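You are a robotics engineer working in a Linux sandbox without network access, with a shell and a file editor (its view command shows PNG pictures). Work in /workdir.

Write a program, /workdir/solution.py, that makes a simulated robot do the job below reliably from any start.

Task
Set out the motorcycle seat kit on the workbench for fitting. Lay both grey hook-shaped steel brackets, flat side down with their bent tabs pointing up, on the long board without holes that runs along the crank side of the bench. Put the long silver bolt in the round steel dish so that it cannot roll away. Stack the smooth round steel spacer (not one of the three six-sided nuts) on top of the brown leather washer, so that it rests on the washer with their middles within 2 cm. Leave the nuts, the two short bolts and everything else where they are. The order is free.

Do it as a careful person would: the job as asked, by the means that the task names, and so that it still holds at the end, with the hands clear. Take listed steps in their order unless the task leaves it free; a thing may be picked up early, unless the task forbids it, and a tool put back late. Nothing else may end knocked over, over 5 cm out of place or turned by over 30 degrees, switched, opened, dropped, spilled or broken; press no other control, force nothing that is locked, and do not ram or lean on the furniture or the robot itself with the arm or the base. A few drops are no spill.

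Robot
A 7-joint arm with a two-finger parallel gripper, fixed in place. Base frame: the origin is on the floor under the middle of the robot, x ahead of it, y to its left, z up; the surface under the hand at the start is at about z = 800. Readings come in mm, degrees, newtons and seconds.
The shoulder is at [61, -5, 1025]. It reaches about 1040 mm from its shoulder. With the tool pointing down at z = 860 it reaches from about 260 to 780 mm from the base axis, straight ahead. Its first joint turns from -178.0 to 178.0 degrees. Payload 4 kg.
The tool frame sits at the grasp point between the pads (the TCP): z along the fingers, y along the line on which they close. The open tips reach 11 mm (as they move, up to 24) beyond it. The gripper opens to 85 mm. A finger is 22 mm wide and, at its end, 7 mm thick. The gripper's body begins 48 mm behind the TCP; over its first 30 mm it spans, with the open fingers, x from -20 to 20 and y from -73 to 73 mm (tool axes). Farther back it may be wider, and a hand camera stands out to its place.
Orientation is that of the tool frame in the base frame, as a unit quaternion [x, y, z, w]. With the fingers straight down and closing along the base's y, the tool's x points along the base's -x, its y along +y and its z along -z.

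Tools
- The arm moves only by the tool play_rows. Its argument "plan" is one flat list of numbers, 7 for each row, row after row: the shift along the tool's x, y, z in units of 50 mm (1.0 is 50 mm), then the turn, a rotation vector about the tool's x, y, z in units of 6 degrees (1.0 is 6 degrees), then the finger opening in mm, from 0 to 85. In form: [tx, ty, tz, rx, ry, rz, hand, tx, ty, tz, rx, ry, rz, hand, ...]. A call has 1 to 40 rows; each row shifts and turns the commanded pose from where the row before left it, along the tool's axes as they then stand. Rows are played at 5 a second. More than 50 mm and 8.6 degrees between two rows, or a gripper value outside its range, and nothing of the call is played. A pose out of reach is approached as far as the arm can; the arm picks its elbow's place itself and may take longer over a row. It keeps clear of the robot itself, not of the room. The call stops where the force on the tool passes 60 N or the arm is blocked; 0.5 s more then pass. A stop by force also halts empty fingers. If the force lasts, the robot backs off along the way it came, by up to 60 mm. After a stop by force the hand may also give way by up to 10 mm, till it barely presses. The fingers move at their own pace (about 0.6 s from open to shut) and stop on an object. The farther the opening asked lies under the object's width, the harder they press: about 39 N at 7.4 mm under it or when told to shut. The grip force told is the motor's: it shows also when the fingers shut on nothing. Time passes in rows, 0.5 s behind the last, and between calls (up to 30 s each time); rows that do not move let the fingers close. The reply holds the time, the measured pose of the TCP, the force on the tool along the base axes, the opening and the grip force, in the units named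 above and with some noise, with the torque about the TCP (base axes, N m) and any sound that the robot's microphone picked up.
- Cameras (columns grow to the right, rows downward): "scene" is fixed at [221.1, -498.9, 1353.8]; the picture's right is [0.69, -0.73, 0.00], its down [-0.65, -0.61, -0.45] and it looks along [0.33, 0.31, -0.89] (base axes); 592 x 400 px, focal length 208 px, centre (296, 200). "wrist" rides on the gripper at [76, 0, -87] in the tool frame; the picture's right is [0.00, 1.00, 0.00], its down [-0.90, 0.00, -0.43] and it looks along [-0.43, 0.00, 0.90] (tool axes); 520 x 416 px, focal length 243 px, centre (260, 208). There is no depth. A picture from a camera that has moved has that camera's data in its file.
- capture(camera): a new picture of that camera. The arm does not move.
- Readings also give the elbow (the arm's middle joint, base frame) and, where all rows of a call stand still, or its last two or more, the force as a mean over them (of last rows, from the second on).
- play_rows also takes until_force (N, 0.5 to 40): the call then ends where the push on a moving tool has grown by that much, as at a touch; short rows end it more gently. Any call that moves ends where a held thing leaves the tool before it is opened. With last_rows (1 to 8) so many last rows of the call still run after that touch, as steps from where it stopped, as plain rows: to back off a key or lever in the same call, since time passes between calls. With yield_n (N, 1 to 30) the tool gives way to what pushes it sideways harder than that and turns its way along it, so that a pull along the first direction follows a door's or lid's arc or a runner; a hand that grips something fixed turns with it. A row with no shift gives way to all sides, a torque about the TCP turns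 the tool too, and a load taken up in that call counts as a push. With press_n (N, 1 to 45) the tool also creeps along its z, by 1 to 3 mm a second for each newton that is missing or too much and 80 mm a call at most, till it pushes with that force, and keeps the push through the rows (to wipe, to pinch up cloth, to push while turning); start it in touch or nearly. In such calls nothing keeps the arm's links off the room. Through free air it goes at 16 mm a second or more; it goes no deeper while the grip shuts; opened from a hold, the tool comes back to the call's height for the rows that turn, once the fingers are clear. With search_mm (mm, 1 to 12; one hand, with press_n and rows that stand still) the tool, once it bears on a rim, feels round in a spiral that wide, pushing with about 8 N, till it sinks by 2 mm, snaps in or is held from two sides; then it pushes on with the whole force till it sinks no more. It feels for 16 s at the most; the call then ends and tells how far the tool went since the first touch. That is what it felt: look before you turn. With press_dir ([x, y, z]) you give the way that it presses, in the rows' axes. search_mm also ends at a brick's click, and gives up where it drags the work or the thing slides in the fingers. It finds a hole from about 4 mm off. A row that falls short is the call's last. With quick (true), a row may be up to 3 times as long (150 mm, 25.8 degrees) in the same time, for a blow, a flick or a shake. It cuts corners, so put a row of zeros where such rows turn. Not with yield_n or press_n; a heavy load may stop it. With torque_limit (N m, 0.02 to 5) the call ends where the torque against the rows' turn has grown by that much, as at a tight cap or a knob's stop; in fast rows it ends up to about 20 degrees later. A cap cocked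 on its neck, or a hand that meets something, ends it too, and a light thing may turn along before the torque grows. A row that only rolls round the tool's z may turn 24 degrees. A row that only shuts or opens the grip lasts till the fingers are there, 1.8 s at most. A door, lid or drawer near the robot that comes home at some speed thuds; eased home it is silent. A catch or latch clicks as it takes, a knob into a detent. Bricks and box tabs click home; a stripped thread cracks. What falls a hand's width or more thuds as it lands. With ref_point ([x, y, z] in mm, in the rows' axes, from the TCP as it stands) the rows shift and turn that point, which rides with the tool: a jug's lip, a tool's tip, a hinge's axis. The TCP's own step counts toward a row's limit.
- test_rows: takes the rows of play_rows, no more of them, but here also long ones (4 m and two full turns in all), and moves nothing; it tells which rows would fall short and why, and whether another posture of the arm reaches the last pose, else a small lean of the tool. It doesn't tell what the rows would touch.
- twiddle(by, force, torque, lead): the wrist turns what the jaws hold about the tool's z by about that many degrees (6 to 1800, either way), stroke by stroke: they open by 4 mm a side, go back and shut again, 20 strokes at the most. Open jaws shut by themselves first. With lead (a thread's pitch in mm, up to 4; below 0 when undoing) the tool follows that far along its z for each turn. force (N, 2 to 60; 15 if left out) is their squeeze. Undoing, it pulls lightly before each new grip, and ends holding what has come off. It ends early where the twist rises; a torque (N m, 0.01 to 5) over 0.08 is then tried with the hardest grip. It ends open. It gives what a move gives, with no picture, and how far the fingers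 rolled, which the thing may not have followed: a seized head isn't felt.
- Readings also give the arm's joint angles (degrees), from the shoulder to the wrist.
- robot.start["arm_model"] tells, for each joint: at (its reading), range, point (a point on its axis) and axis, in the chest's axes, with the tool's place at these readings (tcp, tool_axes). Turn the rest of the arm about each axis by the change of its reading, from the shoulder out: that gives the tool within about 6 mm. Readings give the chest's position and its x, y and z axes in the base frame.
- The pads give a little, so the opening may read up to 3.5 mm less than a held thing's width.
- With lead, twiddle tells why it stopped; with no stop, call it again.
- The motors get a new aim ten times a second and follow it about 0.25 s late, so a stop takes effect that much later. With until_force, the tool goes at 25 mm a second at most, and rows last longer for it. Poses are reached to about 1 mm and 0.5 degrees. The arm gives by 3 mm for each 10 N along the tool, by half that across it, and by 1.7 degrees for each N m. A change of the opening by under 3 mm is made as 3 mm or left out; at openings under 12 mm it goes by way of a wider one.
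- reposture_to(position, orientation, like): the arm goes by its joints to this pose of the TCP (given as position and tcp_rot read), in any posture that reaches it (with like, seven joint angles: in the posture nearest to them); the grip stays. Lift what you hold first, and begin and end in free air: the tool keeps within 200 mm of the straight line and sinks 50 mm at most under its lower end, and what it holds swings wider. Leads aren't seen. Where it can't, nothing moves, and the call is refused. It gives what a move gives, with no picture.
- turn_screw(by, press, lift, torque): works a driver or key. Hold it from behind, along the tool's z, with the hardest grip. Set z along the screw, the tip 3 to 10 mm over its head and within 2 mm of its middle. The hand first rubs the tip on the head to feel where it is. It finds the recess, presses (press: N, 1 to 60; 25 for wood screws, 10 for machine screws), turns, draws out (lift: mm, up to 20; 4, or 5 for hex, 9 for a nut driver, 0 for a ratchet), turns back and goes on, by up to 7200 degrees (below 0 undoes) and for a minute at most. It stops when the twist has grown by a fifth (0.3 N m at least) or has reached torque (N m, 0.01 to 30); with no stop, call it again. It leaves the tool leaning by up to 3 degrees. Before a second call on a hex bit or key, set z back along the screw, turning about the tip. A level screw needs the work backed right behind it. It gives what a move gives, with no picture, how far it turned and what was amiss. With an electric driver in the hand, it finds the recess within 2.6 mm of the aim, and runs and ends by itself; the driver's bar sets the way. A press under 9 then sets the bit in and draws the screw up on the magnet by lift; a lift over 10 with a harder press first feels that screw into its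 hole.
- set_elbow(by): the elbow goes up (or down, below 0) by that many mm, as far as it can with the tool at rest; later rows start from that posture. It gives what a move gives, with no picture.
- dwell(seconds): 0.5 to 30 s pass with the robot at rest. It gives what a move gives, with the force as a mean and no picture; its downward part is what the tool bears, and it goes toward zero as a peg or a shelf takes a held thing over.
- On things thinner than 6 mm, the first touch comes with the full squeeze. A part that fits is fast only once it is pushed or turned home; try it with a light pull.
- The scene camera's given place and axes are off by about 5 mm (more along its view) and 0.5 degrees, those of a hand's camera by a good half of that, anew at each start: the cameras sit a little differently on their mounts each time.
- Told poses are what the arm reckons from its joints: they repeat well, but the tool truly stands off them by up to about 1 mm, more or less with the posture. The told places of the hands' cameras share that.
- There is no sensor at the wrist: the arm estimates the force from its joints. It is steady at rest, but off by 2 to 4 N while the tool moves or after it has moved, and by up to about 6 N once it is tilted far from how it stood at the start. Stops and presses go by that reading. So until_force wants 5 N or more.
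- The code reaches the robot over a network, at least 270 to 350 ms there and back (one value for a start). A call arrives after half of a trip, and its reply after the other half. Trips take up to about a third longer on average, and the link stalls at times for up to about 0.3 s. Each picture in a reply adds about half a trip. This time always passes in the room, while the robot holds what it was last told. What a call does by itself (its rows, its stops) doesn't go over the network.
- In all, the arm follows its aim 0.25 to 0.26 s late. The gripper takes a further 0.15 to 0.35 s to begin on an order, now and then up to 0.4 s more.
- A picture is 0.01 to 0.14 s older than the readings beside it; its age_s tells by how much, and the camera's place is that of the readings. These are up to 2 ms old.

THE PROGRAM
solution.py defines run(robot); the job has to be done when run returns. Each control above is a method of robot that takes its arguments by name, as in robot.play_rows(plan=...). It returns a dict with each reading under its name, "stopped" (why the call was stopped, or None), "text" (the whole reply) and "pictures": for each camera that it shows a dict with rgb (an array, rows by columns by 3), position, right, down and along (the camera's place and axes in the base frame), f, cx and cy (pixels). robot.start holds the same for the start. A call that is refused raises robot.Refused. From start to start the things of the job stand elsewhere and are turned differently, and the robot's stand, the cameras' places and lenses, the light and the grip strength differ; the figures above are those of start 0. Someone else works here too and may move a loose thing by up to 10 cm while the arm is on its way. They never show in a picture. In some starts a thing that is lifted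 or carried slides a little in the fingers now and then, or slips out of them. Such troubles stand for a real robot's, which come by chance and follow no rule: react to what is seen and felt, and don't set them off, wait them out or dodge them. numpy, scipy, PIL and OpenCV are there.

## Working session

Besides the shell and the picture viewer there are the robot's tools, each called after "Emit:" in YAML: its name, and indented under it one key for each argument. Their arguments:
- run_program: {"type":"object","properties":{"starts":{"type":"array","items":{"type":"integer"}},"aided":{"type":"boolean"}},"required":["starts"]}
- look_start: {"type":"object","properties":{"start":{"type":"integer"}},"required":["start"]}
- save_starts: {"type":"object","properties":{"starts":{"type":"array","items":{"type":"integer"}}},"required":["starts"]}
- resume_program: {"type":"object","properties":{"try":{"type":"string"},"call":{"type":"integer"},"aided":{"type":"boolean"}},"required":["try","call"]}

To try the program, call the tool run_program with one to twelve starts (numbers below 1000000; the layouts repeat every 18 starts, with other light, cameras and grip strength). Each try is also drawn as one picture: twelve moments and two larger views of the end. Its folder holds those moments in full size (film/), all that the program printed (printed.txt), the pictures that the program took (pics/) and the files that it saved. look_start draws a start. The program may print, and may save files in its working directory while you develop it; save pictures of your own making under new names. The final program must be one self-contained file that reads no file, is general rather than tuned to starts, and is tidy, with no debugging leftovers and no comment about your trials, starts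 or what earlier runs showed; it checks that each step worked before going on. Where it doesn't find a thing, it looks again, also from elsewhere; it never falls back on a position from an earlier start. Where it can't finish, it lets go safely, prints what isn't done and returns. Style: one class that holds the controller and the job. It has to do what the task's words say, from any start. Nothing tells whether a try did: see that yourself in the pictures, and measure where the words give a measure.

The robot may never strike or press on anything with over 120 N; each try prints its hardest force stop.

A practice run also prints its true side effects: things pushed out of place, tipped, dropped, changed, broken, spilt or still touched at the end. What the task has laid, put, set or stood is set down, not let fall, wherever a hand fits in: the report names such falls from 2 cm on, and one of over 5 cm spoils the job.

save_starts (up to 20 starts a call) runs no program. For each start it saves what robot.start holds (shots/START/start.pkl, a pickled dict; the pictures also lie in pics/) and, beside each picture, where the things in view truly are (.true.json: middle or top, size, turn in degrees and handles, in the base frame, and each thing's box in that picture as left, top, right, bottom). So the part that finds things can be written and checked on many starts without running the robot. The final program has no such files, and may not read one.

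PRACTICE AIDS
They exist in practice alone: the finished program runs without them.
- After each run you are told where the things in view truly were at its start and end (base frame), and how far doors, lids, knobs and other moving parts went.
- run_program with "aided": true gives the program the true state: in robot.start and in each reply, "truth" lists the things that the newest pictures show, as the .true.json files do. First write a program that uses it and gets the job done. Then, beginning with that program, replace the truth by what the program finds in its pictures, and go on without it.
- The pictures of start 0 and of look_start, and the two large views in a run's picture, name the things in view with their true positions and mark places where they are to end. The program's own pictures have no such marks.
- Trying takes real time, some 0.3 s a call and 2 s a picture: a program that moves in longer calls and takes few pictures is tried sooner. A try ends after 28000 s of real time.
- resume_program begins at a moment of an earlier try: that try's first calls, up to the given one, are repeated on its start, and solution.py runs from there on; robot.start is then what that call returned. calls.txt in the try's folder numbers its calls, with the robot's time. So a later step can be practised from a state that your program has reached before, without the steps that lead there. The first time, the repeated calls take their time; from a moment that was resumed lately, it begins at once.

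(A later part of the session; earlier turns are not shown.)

View /workdir/tmp/m.png

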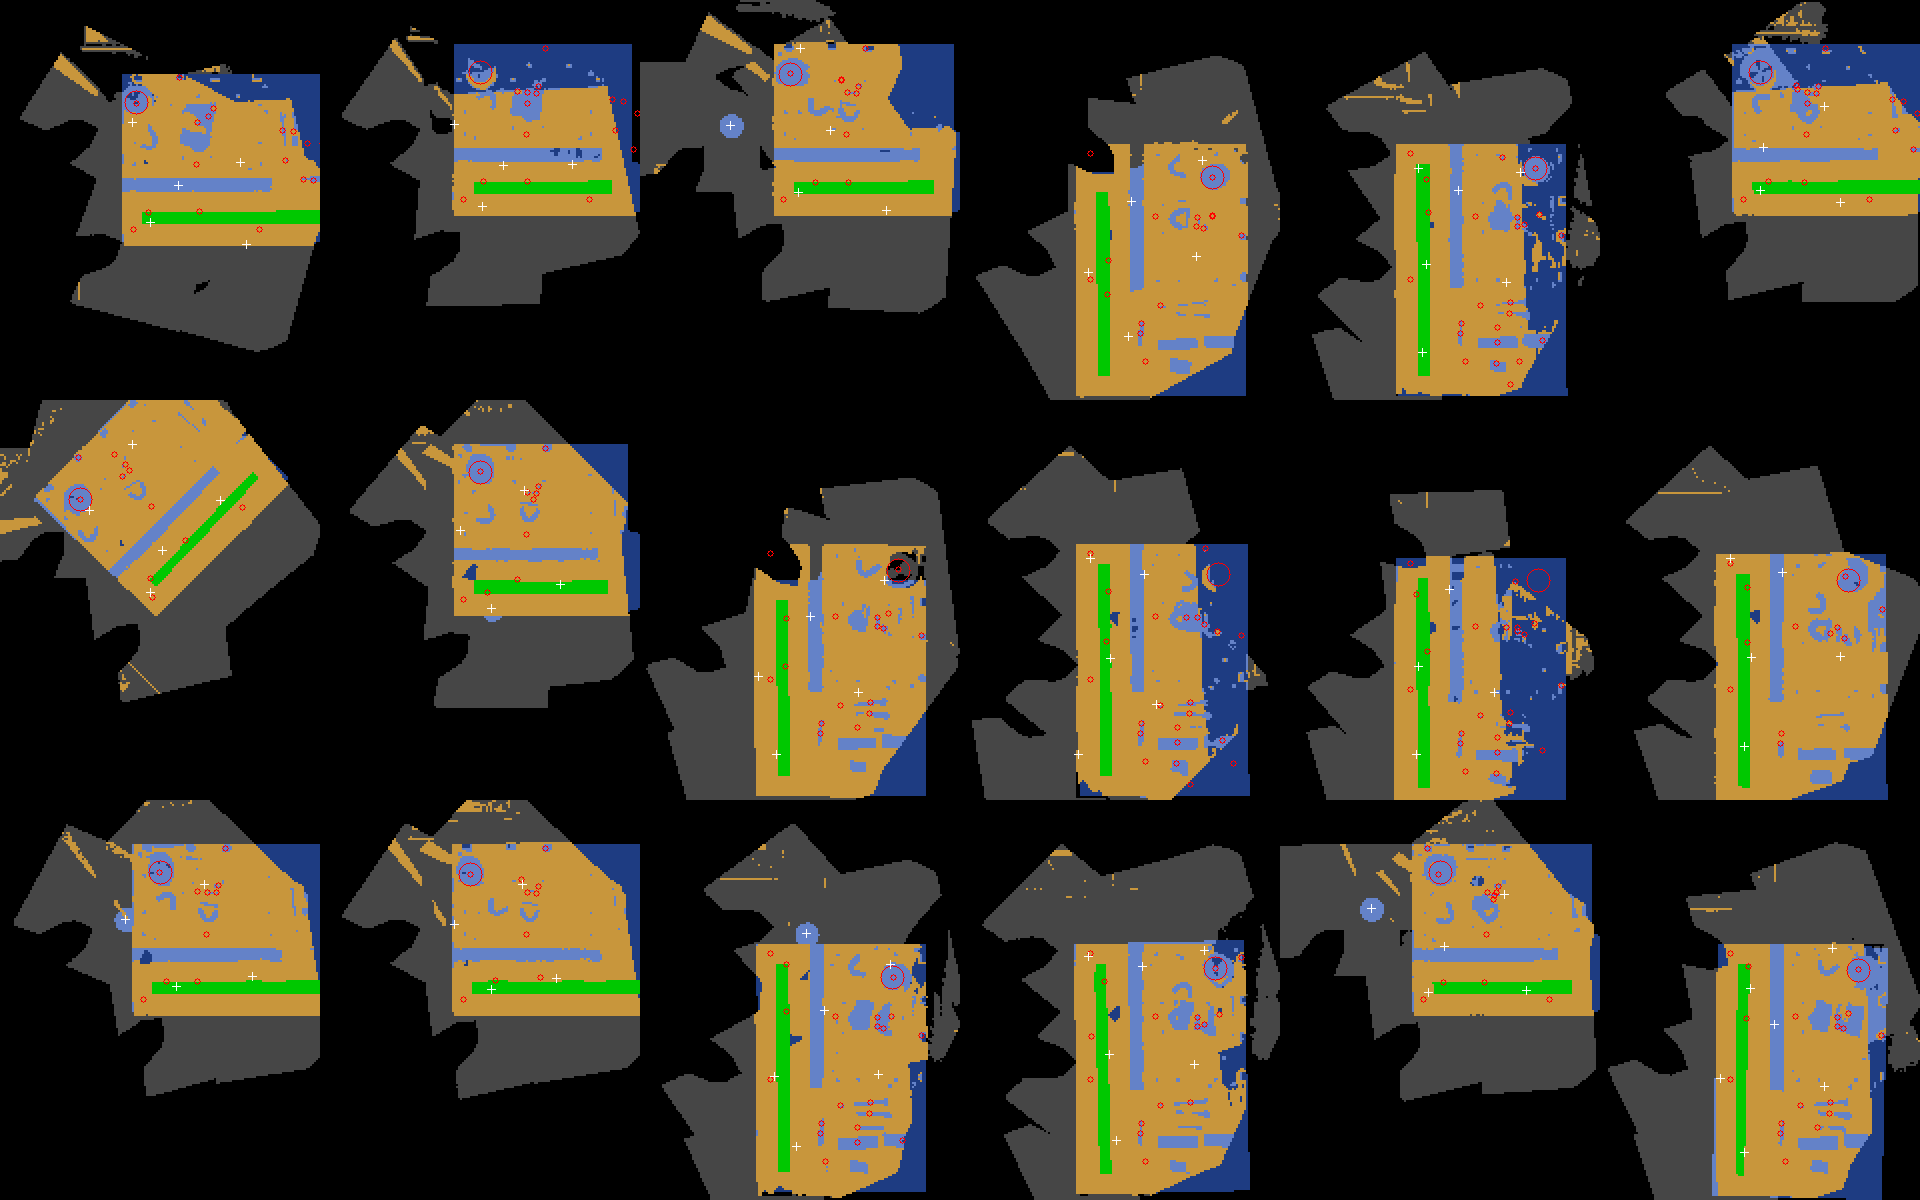

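Emit:
run_program:
  starts: [36,37,40,41,45,46]
  aided: true

```text
start 36: the program ran to its end; ended at 240 s after 106 calls; force stops 0; side effects: none; picture: runs/016_start36/film.png
truly, at the start (base frame, mm): right seat bracket middle [343.0, -310.0, 816.0], turned 92.0 degrees; bench front strip top [847.0, 90.0, 800.0], turned 180.0 degrees; left seat bracket middle [587.0, -282.0, 816.0], turned 180.0 degrees; long bolt middle [587.0, -334.0, 806.0], turned -78.0 degrees; steel parts dish middle [282.0, -487.0, 821.0], turned 3.0 degrees; leather washer middle [668.0, -458.0, 803.0], turned -15.0 degrees; vice jaw middle [583.0, -176.0, 789.0], slid to 0.0 (shut -2.0, open 65.0); zip bag middle [588.0, -387.0, 800.0], its own corners [[644.0, -250.0, 800.0], [493.0, -274.0, 801.0], [531.0, -519.0, 801.0], [682.0, -495.0, 803.0]], 100% lying open; lock nut middle [588.0, -389.0, 805.0], turned -160.0 degrees; lock nut middle [608.0, -388.0, 805.0], turned -142.0 degrees; lock nut middle [632.0, -385.0, 805.0], turned -172.0 degrees
truly, at the end (base frame, mm): right seat bracket middle [337.0, 61.0, 816.0], turned -138.0 degrees; bench front strip top [847.0, 90.0, 800.0], turned 180.0 degrees; left seat bracket middle [590.0, 60.0, 816.0], turned -60.0 degrees; long bolt middle [280.0, -487.0, 819.0], turned -155.0 degrees; steel parts dish middle [282.0, -487.0, 821.0], turned 3.0 degrees; steel spacer middle [665.0, -457.0, 810.0], turned 81.0 degrees; leather washer middle [667.0, -457.0, 803.0], turned -22.0 degrees; short bolt middle [621.0, -423.0, 806.0], turned -149.0 degrees; short bolt middle [641.0, -419.0, 806.0], turned -150.0 degrees; lock nut middle [608.0, -388.0, 805.0], turned -142.0 degrees; lock nut middle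 [632.0, -385.0, 805.0], turned -172.0 degrees; lock nut middle [588.0, -389.0, 805.0], turned -160.0 degrees; zip bag middle [588.0, -387.0, 801.0], its own corners [[644.0, -250.0, 801.0], [493.0, -274.0, 801.0], [531.0, -519.0, 801.0], [682.0, -495.0, 803.0]], 100% lying open; bench dog middle [677.0, -609.0, 796.0], turned 178.0 degrees; bench dog middle [499.0, -612.0, 796.0], turned -179.0 degrees; vice jaw middle [583.0, -176.0, 789.0], slid to 0.0 (shut -2.0, open 65.0)
truly, parts that move: vice jaw slides from -2 (shut) to 65 (open) mm: 0 at the start, 0 to 0 on the way, 0 at the end; right vice crank turns from -144 (shut) to 4680 (open) degrees: 0 at the start, 0 to 0 on the way, 0 at the end
The kit is set out.
pics 28 cpu 39

start 37: the program ran to its end; ended at 237 s after 106 calls; force stops 0; side effects: none; picture: runs/016_start37/film.png
truly, at the start (base frame, mm): right seat bracket middle [421.0, -497.0, 816.0], turned 3.0 degrees; bench front strip top [896.0, -60.0, 800.0], turned 180.0 degrees; left seat bracket middle [637.0, -432.0, 816.0], turned 180.0 degrees; long bolt middle [636.0, -484.0, 806.0], turned -78.0 degrees; steel parts dish middle [400.0, -640.0, 821.0], turned 180.0 degrees; vice jaw middle [633.0, -326.0, 789.0], slid to 0.0 (shut -2.0, open 65.0); right vice crank middle [318.0, -3.0, 739.0], turned to 0.0 degrees (shut -144.0, open 4680.0); zip bag middle [638.0, -537.0, 800.0], its own corners [[694.0, -400.0, 800.0], [543.0, -424.0, 801.0], [581.0, -669.0, 801.0], [732.0, -645.0, 801.0]], 100% lying open; lock nut middle [638.0, -539.0, 805.0], turned -160.0 degrees; lock nut middle [658.0, -538.0, 805.0], turned -142.0 degrees
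truly, at the end (base frame, mm): right seat bracket middle [420.0, -101.0, 816.0], turned 14.0 degrees; bench front strip top [896.0, -60.0, 800.0], turned 180.0 degrees; left seat bracket middle [637.0, -89.0, 816.0], turned -77.0 degrees; long bolt middle [399.0, -642.0, 819.0], turned -152.0 degrees; steel parts dish middle [400.0, -640.0, 821.0], turned 180.0 degrees; steel spacer middle [586.0, -542.0, 810.0], turned 77.0 degrees; leather washer middle [588.0, -541.0, 803.0], turned 142.0 degrees; lock nut middle [638.0, -539.0, 805.0], turned -160.0 degrees; zip bag middle [638.0, -537.0, 800.0], its own corners [[694.0, -400.0, 801.0], [543.0, -424.0, 801.0], [581.0, -669.0, 801.0], [732.0, -645.0, 801.0]], 100% lying open; lock nut middle [658.0, -538.0, 805.0], turned -142.0 degrees; lock nut middle [682.0, -535.0, 805.0], turned -172.0 degrees; short bolt middle [671.0, -573.0, 806.0], turned -149.0 degrees; short bolt middle [691.0, -569.0, 806.0], turned -150.0 degrees; vice jaw middle [633.0, -326.0, 789.0], slid to 0.0 (shut -2.0, open 65.0); bench dog middle [549.0, -762.0, 796.0], turned -179.0 degrees; bench dog middle [727.0, -759.0, 796.0], turned 178.0 degrees
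truly, parts that move: vice jaw slides from -2 (shut) to 65 (open) mm: 0 at the start, 0 to 0 on the way, 0 at the end; right vice crank turns from -144 (shut) to 4680 (open) degrees: 0 at the start, 0 to 0 on the way, 0 at the end; left vice crank turns from -144 (shut) to 4680 (open) degrees: 0 at the start, 0 to 0 on the way, 0 at the end
The kit is set out.
pics 28 cpu 38

start 40: the program ran to its end; ended at 308 s after 124 calls; force stops 0; side effects: none; picture: runs/016_start40/film.png
truly, at the start (base frame, mm): right seat bracket middle [705.0, -48.0, 816.0], turned -9.0 degrees; bench front strip top [310.0, 346.0, 800.0], turned -90.0 degrees; left seat bracket middle [681.0, 87.0, 816.0], turned -90.0 degrees; long bolt middle [734.0, 86.0, 806.0], turned 12.0 degrees; steel parts dish middle [877.0, -157.0, 821.0], turned 105.0 degrees; leather washer middle [899.0, 71.0, 803.0], turned 178.0 degrees; vice jaw middle [576.0, 83.0, 789.0], slid to 0.0 (shut -2.0, open 65.0); zip bag middle [786.0, 88.0, 800.0], its own corners [[650.0, 144.0, 801.0], [674.0, -7.0, 801.0], [918.0, 31.0, 801.0], [895.0, 182.0, 801.0]], 100% lying open; lock nut middle [789.0, 88.0, 805.0], turned -70.0 degrees; lock nut middle [788.0, 108.0, 805.0], turned -52.0 degrees; right vice crank middle [253.0, -232.0, 739.0], turned to 0.0 degrees (shut -144.0, open 4680.0); short bolt middle [822.0, 121.0, 806.0], turned -59.0 degrees
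truly, at the end (base frame, mm): right seat bracket middle [341.0, -71.0, 816.0], turned 16.0 degrees; bench front strip top [310.0, 346.0, 800.0], turned -90.0 degrees; left seat bracket middle [342.0, 92.0, 816.0], turned -49.0 degrees; long bolt middle [877.0, -156.0, 819.0], turned -101.0 degrees; steel parts dish middle [877.0, -157.0, 821.0], turned 105.0 degrees; steel spacer middle [897.0, 74.0, 810.0], turned 111.0 degrees; leather washer middle [897.0, 73.0, 803.0], turned 173.0 degrees; short bolt middle [823.0, 121.0, 806.0], turned -59.0 degrees; lock nut middle [789.0, 88.0, 805.0], turned -70.0 degrees; short bolt middle [819.0, 141.0, 806.0], turned -60.0 degrees; lock nut middle [788.0, 108.0, 805.0], turned -52.0 degrees; zip bag middle [786.0, 88.0, 801.0], its own corners [[650.0, 144.0, 801.0], [673.0, -7.0, 801.0], [918.0, 31.0, 802.0], [895.0, 182.0, 801.0]], 100% lying open; lock nut middle [785.0, 132.0, 805.0], turned -82.0 degrees; bench dog middle [1011.0, -1.0, 796.0], turned -89.0 degrees; bench dog middle [1009.0, 177.0, 796.0], turned -92.0 degrees; vice jaw middle [576.0, 83.0, 789.0], slid to 0.0 (shut -2.0, open 65.0)
truly, parts that move: vice jaw slides from -2 (shut) to 65 (open) mm: 0 at the start, 0 to 0 on the way, 0 at the end; right vice crank turns from -144 (shut) to 4680 (open) degrees: 0 at the start, 0 to 0 on the way, 0 at the end; left vice crank turns from -144 (shut) to 4680 (open) degrees: 0 at the start, 0 to 0 on the way, 0 at the end
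The kit is set out.
pics 37 cpu 65

start 41: the program ran to its end; ended at 387 s after 172 calls; force stops 0; side effects: none; picture: runs/016_start41/film.png
truly, at the start (base frame, mm): right seat bracket middle [400.0, -483.0, 816.0], turned -88.0 degrees; bench front strip top [896.0, -60.0, 800.0], turned 180.0 degrees; left seat bracket middle [637.0, -432.0, 816.0], turned 180.0 degrees; long bolt middle [636.0, -484.0, 806.0], turned -78.0 degrees; steel parts dish middle [400.0, -640.0, 821.0], turned 180.0 degrees; steel spacer middle [505.0, -528.0, 805.0], turned -94.0 degrees; leather washer middle [582.0, -575.0, 803.0], turned -59.0 degrees; vice jaw middle [633.0, -326.0, 789.0], slid to 0.0 (shut -2.0, open 65.0)
truly, at the end (base frame, mm): right seat bracket middle [399.0, -92.0, 816.0], turned 14.0 degrees; left seat bracket middle [648.0, -92.0, 816.0], turned -77.0 degrees; long bolt middle [400.0, -641.0, 819.0], turned -149.0 degrees; steel parts dish middle [400.0, -640.0, 821.0], turned 180.0 degrees; steel spacer middle [582.0, -576.0, 810.0], turned -127.0 degrees; leather washer middle [582.0, -575.0, 803.0], turned -59.0 degrees; lock nut middle [637.0, -539.0, 805.0], turned -160.0 degrees; zip bag middle [638.0, -536.0, 800.0], its own corners [[694.0, -400.0, 801.0], [543.0, -424.0, 801.0], [581.0, -669.0, 801.0], [732.0, -645.0, 801.0]], 100% lying open; lock nut middle [657.0, -538.0, 805.0], turned -142.0 degrees; short bolt middle [671.0, -573.0, 806.0], turned -149.0 degrees; lock nut middle [682.0, -535.0, 805.0], turned -172.0 degrees; short bolt middle [691.0, -570.0, 806.0], turned -150.0 degrees; bench dog middle [549.0, -762.0, 796.0], turned -179.0 degrees; vice jaw middle [633.0, -326.0, 789.0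], slid to 0.0 (shut -2.0, open 65.0); bench dog middle [727.0, -759.0, 796.0], turned 178.0 degrees; bench dog middle [338.0, -759.0, 796.0], turned -177.0 degrees
truly, parts that move: vice jaw slides from -2 (shut) to 65 (open) mm: 0 at the start, 0 to 0 on the way, 0 at the end; right vice crank turns from -144 (shut) to 4680 (open) degrees: 0 at the start, 0 to 0 on the way, 0 at the end; left vice crank turns from -144 (shut) to 4680 (open) degrees: 0 at the start, 0 to 0 on the way, 0 at the end
The kit is set out.
pics 53 cpu 89

start 45: the program ran to its end; ended at 296 s after 131 calls; force stops 0; side effects: none; picture: runs/016_start45/film.png
truly, at the start (base frame, mm): right seat bracket middle [728.0, -104.0, 816.0], turned 69.0 degrees; bench front strip top [310.0, 346.0, 800.0], turned -90.0 degrees; left seat bracket middle [681.0, 87.0, 816.0], turned -90.0 degrees; long bolt middle [734.0, 86.0, 806.0], turned 12.0 degrees; steel parts dish middle [891.0, -126.0, 821.0], turned 6.0 degrees; left vice crank middle [253.0, 399.0, 739.0], turned to 0.0 degrees (shut -144.0, open 4680.0); vice jaw middle [576.0, 83.0, 789.0], slid to 0.0 (shut -2.0, open 65.0); marker cap middle [505.0, 615.0, 810.0], turned 5.0 degrees
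truly, at the end (base frame, mm): right seat bracket middle [340.0, -103.0, 816.0], turned 10.0 degrees; bench front strip top [310.0, 346.0, 800.0], turned -90.0 degrees; left seat bracket middle [352.0, 120.0, 816.0], turned -43.0 degrees; long bolt middle [914.0, -210.0, 819.0], turned 77.0 degrees; steel parts dish middle [917.0, -214.0, 821.0], turned 8.0 degrees; steel spacer middle [883.0, 160.0, 810.0], turned 113.0 degrees; leather washer middle [886.0, 157.0, 803.0], turned 40.0 degrees; short bolt middle [819.0, 141.0, 806.0], turned -60.0 degrees; short bolt middle [823.0, 121.0, 806.0], turned -59.0 degrees; lock nut middle [785.0, 132.0, 805.0], turned -82.0 degrees; lock nut middle [788.0, 108.0, 805.0], turned -52.0 degrees; lock nut middle [789.0, 88.0, 805.0], turned -70.0 degrees; zip bag middle [786.0, 88.0, 801.0], its own corners [[650.0, 144.0, 801.0], [674.0, -7.0, 801.0], [919.0, 31.0, 801.0], [895.0, 182.0, 804.0]], 100% lying open; bench dog middle [1009.0, 177.0, 796.0], turned -92.0 degrees; bench dog middle [1011.0, -1.0, 796.0], turned -89.0 degrees; bench dog middle [1009.0, 379.0, 796.0], turned -90.0 degrees
truly, parts that move: left vice crank turns from -144 (shut) to 4680 (open) degrees: 0 at the start, 0 to 0 on the way, 0 at the end; vice jaw slides from -2 (shut) to 65 (open) mm: 0 at the start, 0 to 0 on the way, 0 at the end; right vice crank turns from -144 (shut) to 4680 (open) degrees: 0 at the start, 0 to 0 on the way, 0 at the end
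The kit is set out.
pics 34 cpu 42

start 46: the program ran to its end; ended at 234 s after 104 calls; force stops 0; side effects: none; picture: runs/016_start46/film.png
truly, at the start (base frame, mm): right seat bracket middle [719.0, -10.0, 816.0], turned -90.0 degrees; bench front strip top [310.0, 396.0, 800.0], turned -90.0 degrees; left seat bracket middle [681.0, 137.0, 816.0], turned -90.0 degrees; long bolt middle [734.0, 136.0, 806.0], turned 12.0 degrees; steel parts dish middle [890.0, -100.0, 821.0], turned -90.0 degrees; steel spacer middle [776.0, -93.0, 805.0], turned -138.0 degrees; leather washer middle [873.0, 115.0, 803.0], turned 17.0 degrees; vice jaw middle [576.0, 133.0, 789.0], slid to 0.0 (shut -2.0, open 65.0); right vice crank middle [253.0, -182.0, 739.0], turned to 0.0 degrees (shut -144.0, open 4680.0)
truly, at the end (base frame, mm): right seat bracket middle [328.0, -57.0, 816.0], turned -162.0 degrees; bench front strip top [310.0, 396.0, 800.0], turned -90.0 degrees; left seat bracket middle [339.0, 140.0, 816.0], turned -40.0 degrees; long bolt middle [890.0, -99.0, 819.0], turned -97.0 degrees; steel parts dish middle [890.0, -100.0, 821.0], turned -90.0 degrees; steel spacer middle [874.0, 116.0, 810.0], turned -152.0 degrees; leather washer middle [873.0, 115.0, 803.0], turned 17.0 degrees; lock nut middle [789.0, 138.0, 805.0], turned -70.0 degrees; short bolt middle [823.0, 171.0, 806.0], turned -59.0 degrees; lock nut middle [788.0, 158.0, 805.0], turned -52.0 degrees; zip bag middle [786.0, 138.0, 800.0], its own corners [[650.0, 194.0, 801.0], [674.0, 43.0, 801.0], [918.0, 81.0, 801.0], [895.0, 232.0, 801.0]], 100% lying open; short bolt middle [819.0, 191.0, 806.0], turned -60.0 degrees; lock nut middle [785.0,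 182.0, 805.0], turned -82.0 degrees; bench dog middle [1012.0, 49.0, 796.0], turned -89.0 degrees; bench dog middle [1009.0, 227.0, 796.0], turned -92.0 degrees; vice jaw middle [576.0, 133.0, 789.0], slid to 0.0 (shut -2.0, open 65.0)
truly, parts that move: vice jaw slides from -2 (shut) to 65 (open) mm: 0 at the start, 0 to 0 on the way, 0 at the end; right vice crank turns from -144 (shut) to 4680 (open) degrees: 0 at the start, 0 to 0 on the way, 0 at the end; left vice crank turns from -144 (shut) to 4680 (open) degrees: 0 at the start, 0 to 0 on the way, 0 at the end
The kit is set out.
pics 27 cpu 37
```

```bash
cd /workdir; python3 tmp/sum.py 016; grep "< locate" runs/016_start41/log.txt | head -8; sed -n 1,60p runs/016_start41/log.txt | cut -c1-120 | grep -v "^ *\. look" | head -30
```

```text
016_start36 pics 28 cpu 39 ming 1.14 spot 1.05 td 0.0,0.7,0.0,0.7,0.0,0.2,0.0,0.0 straighten 1 
016_start37 pics 28 cpu 38 ming 1.20 spot 1.26 td 0.0,-1.5,0.0,-0.0,0.0,0.5,0.0,0.0 straighten 1 
016_start40 pics 37 cpu 65 ming 1.16 spot 1.44 td 0.0,-1.0,0.0,1.5,0.0,1.7,0.0,0.0 straighten 1 
016_start41 pics 53 cpu 89 ming 1.13 spot 1.12 td 0.0,0.0,1.6,0.0,0.1,0.0,0.0,0.9,0.0,0.0 straighten 1 pickfail:narrow SLIP deliverfail notinplace:long
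016_start45 pics 34 cpu 42 ming 1.27 spot 1.31 td 0.0,1.6,0.0,1.9,0.0,0.0,0.0,1.0,0.0,0.0 straighten 1 nospot:dish putback deliverfail notinplace:long
016_start46 pics 27 cpu 37 ming 1.25 spot 1.37 td 0.0,1.4,0.0,0.8,0.0,-0.2,0.0,0.0 straighten 1 
< locate dish = True <[399.4, -636.4] y-0 g1.13 s0.81>
< locate narrow bracket = True <[635.2, -432.3] y182 g1.37 s1.00>
< locate wide bracket = True <[401.3, -479.5] y270 g1.61 s1.00>
< locate long bolt = True <[634.8, -481.5] y11 g1.29 s1.00>
< locate washer = True <[579.8, -573.4] y-3 g1.41 s1.00>
< locate spacer = True <[503.0, -526.5] y1 g1.29 s1.00>
 < locate narrow bracket = True <[647.0, -438.6] y180 g1.38 s1.00>
  < locate narrow bracket = True <[648.6, -90.4] y282 g1.61 s1.00>
. straighten = None 
. find_board = True 
. find_board = True 
> locate dish t=26
< locate dish = True <[399.4, -636.4] y-0 g1.13 s0.81>
> locate narrow bracket t=93
< locate narrow bracket = True <[635.2, -432.3] y182 g1.37 s1.00>
> locate wide bracket t=121
< locate wide bracket = True <[401.3, -479.5] y270 g1.61 s1.00>
> locate long bolt t=124
< locate long bolt = True <[634.8, -481.5] y11 g1.29 s1.00>
> locate washer t=124
< locate washer = True <[579.8, -573.4] y-3 g1.41 s1.00>
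> locate spacer t=157
< locate spacer = True <[503.0, -526.5] y1 g1.29 s1.00>
. calibrate = None [0.3, -2.0, -4.1, -0.1, -0.0, 0.2]
> set_out narrow bracket t=173
 . find_board = True 
 . goal_for narrow bracket = [640.0, -90.0] 
 > pick narrow bracket [640.0, -90.0] t=173
  . plan_grip narrow bracket [640.0, -90.0] = ([603.3, -434.0, 826.0, 250.1, 5.0, 0.0],41.0) 
  . spot pic32 narrow bracket [635.2, -432.3] 12 0.7 = <[637.8, -432.9] y181 g1.49 s0.89> 
  . feel_down [605.9, -434.0, 826.0, 248.9, 5.0, 0.0] 50 = 0.0 
 < pick narrow bracket [640.0, -90.0] = False 
 > locate narrow bracket t=197
 < locate narrow bracket = True <[647.0, -438.6] y180 g1.38 s1.00>
 . find_board = True 
```

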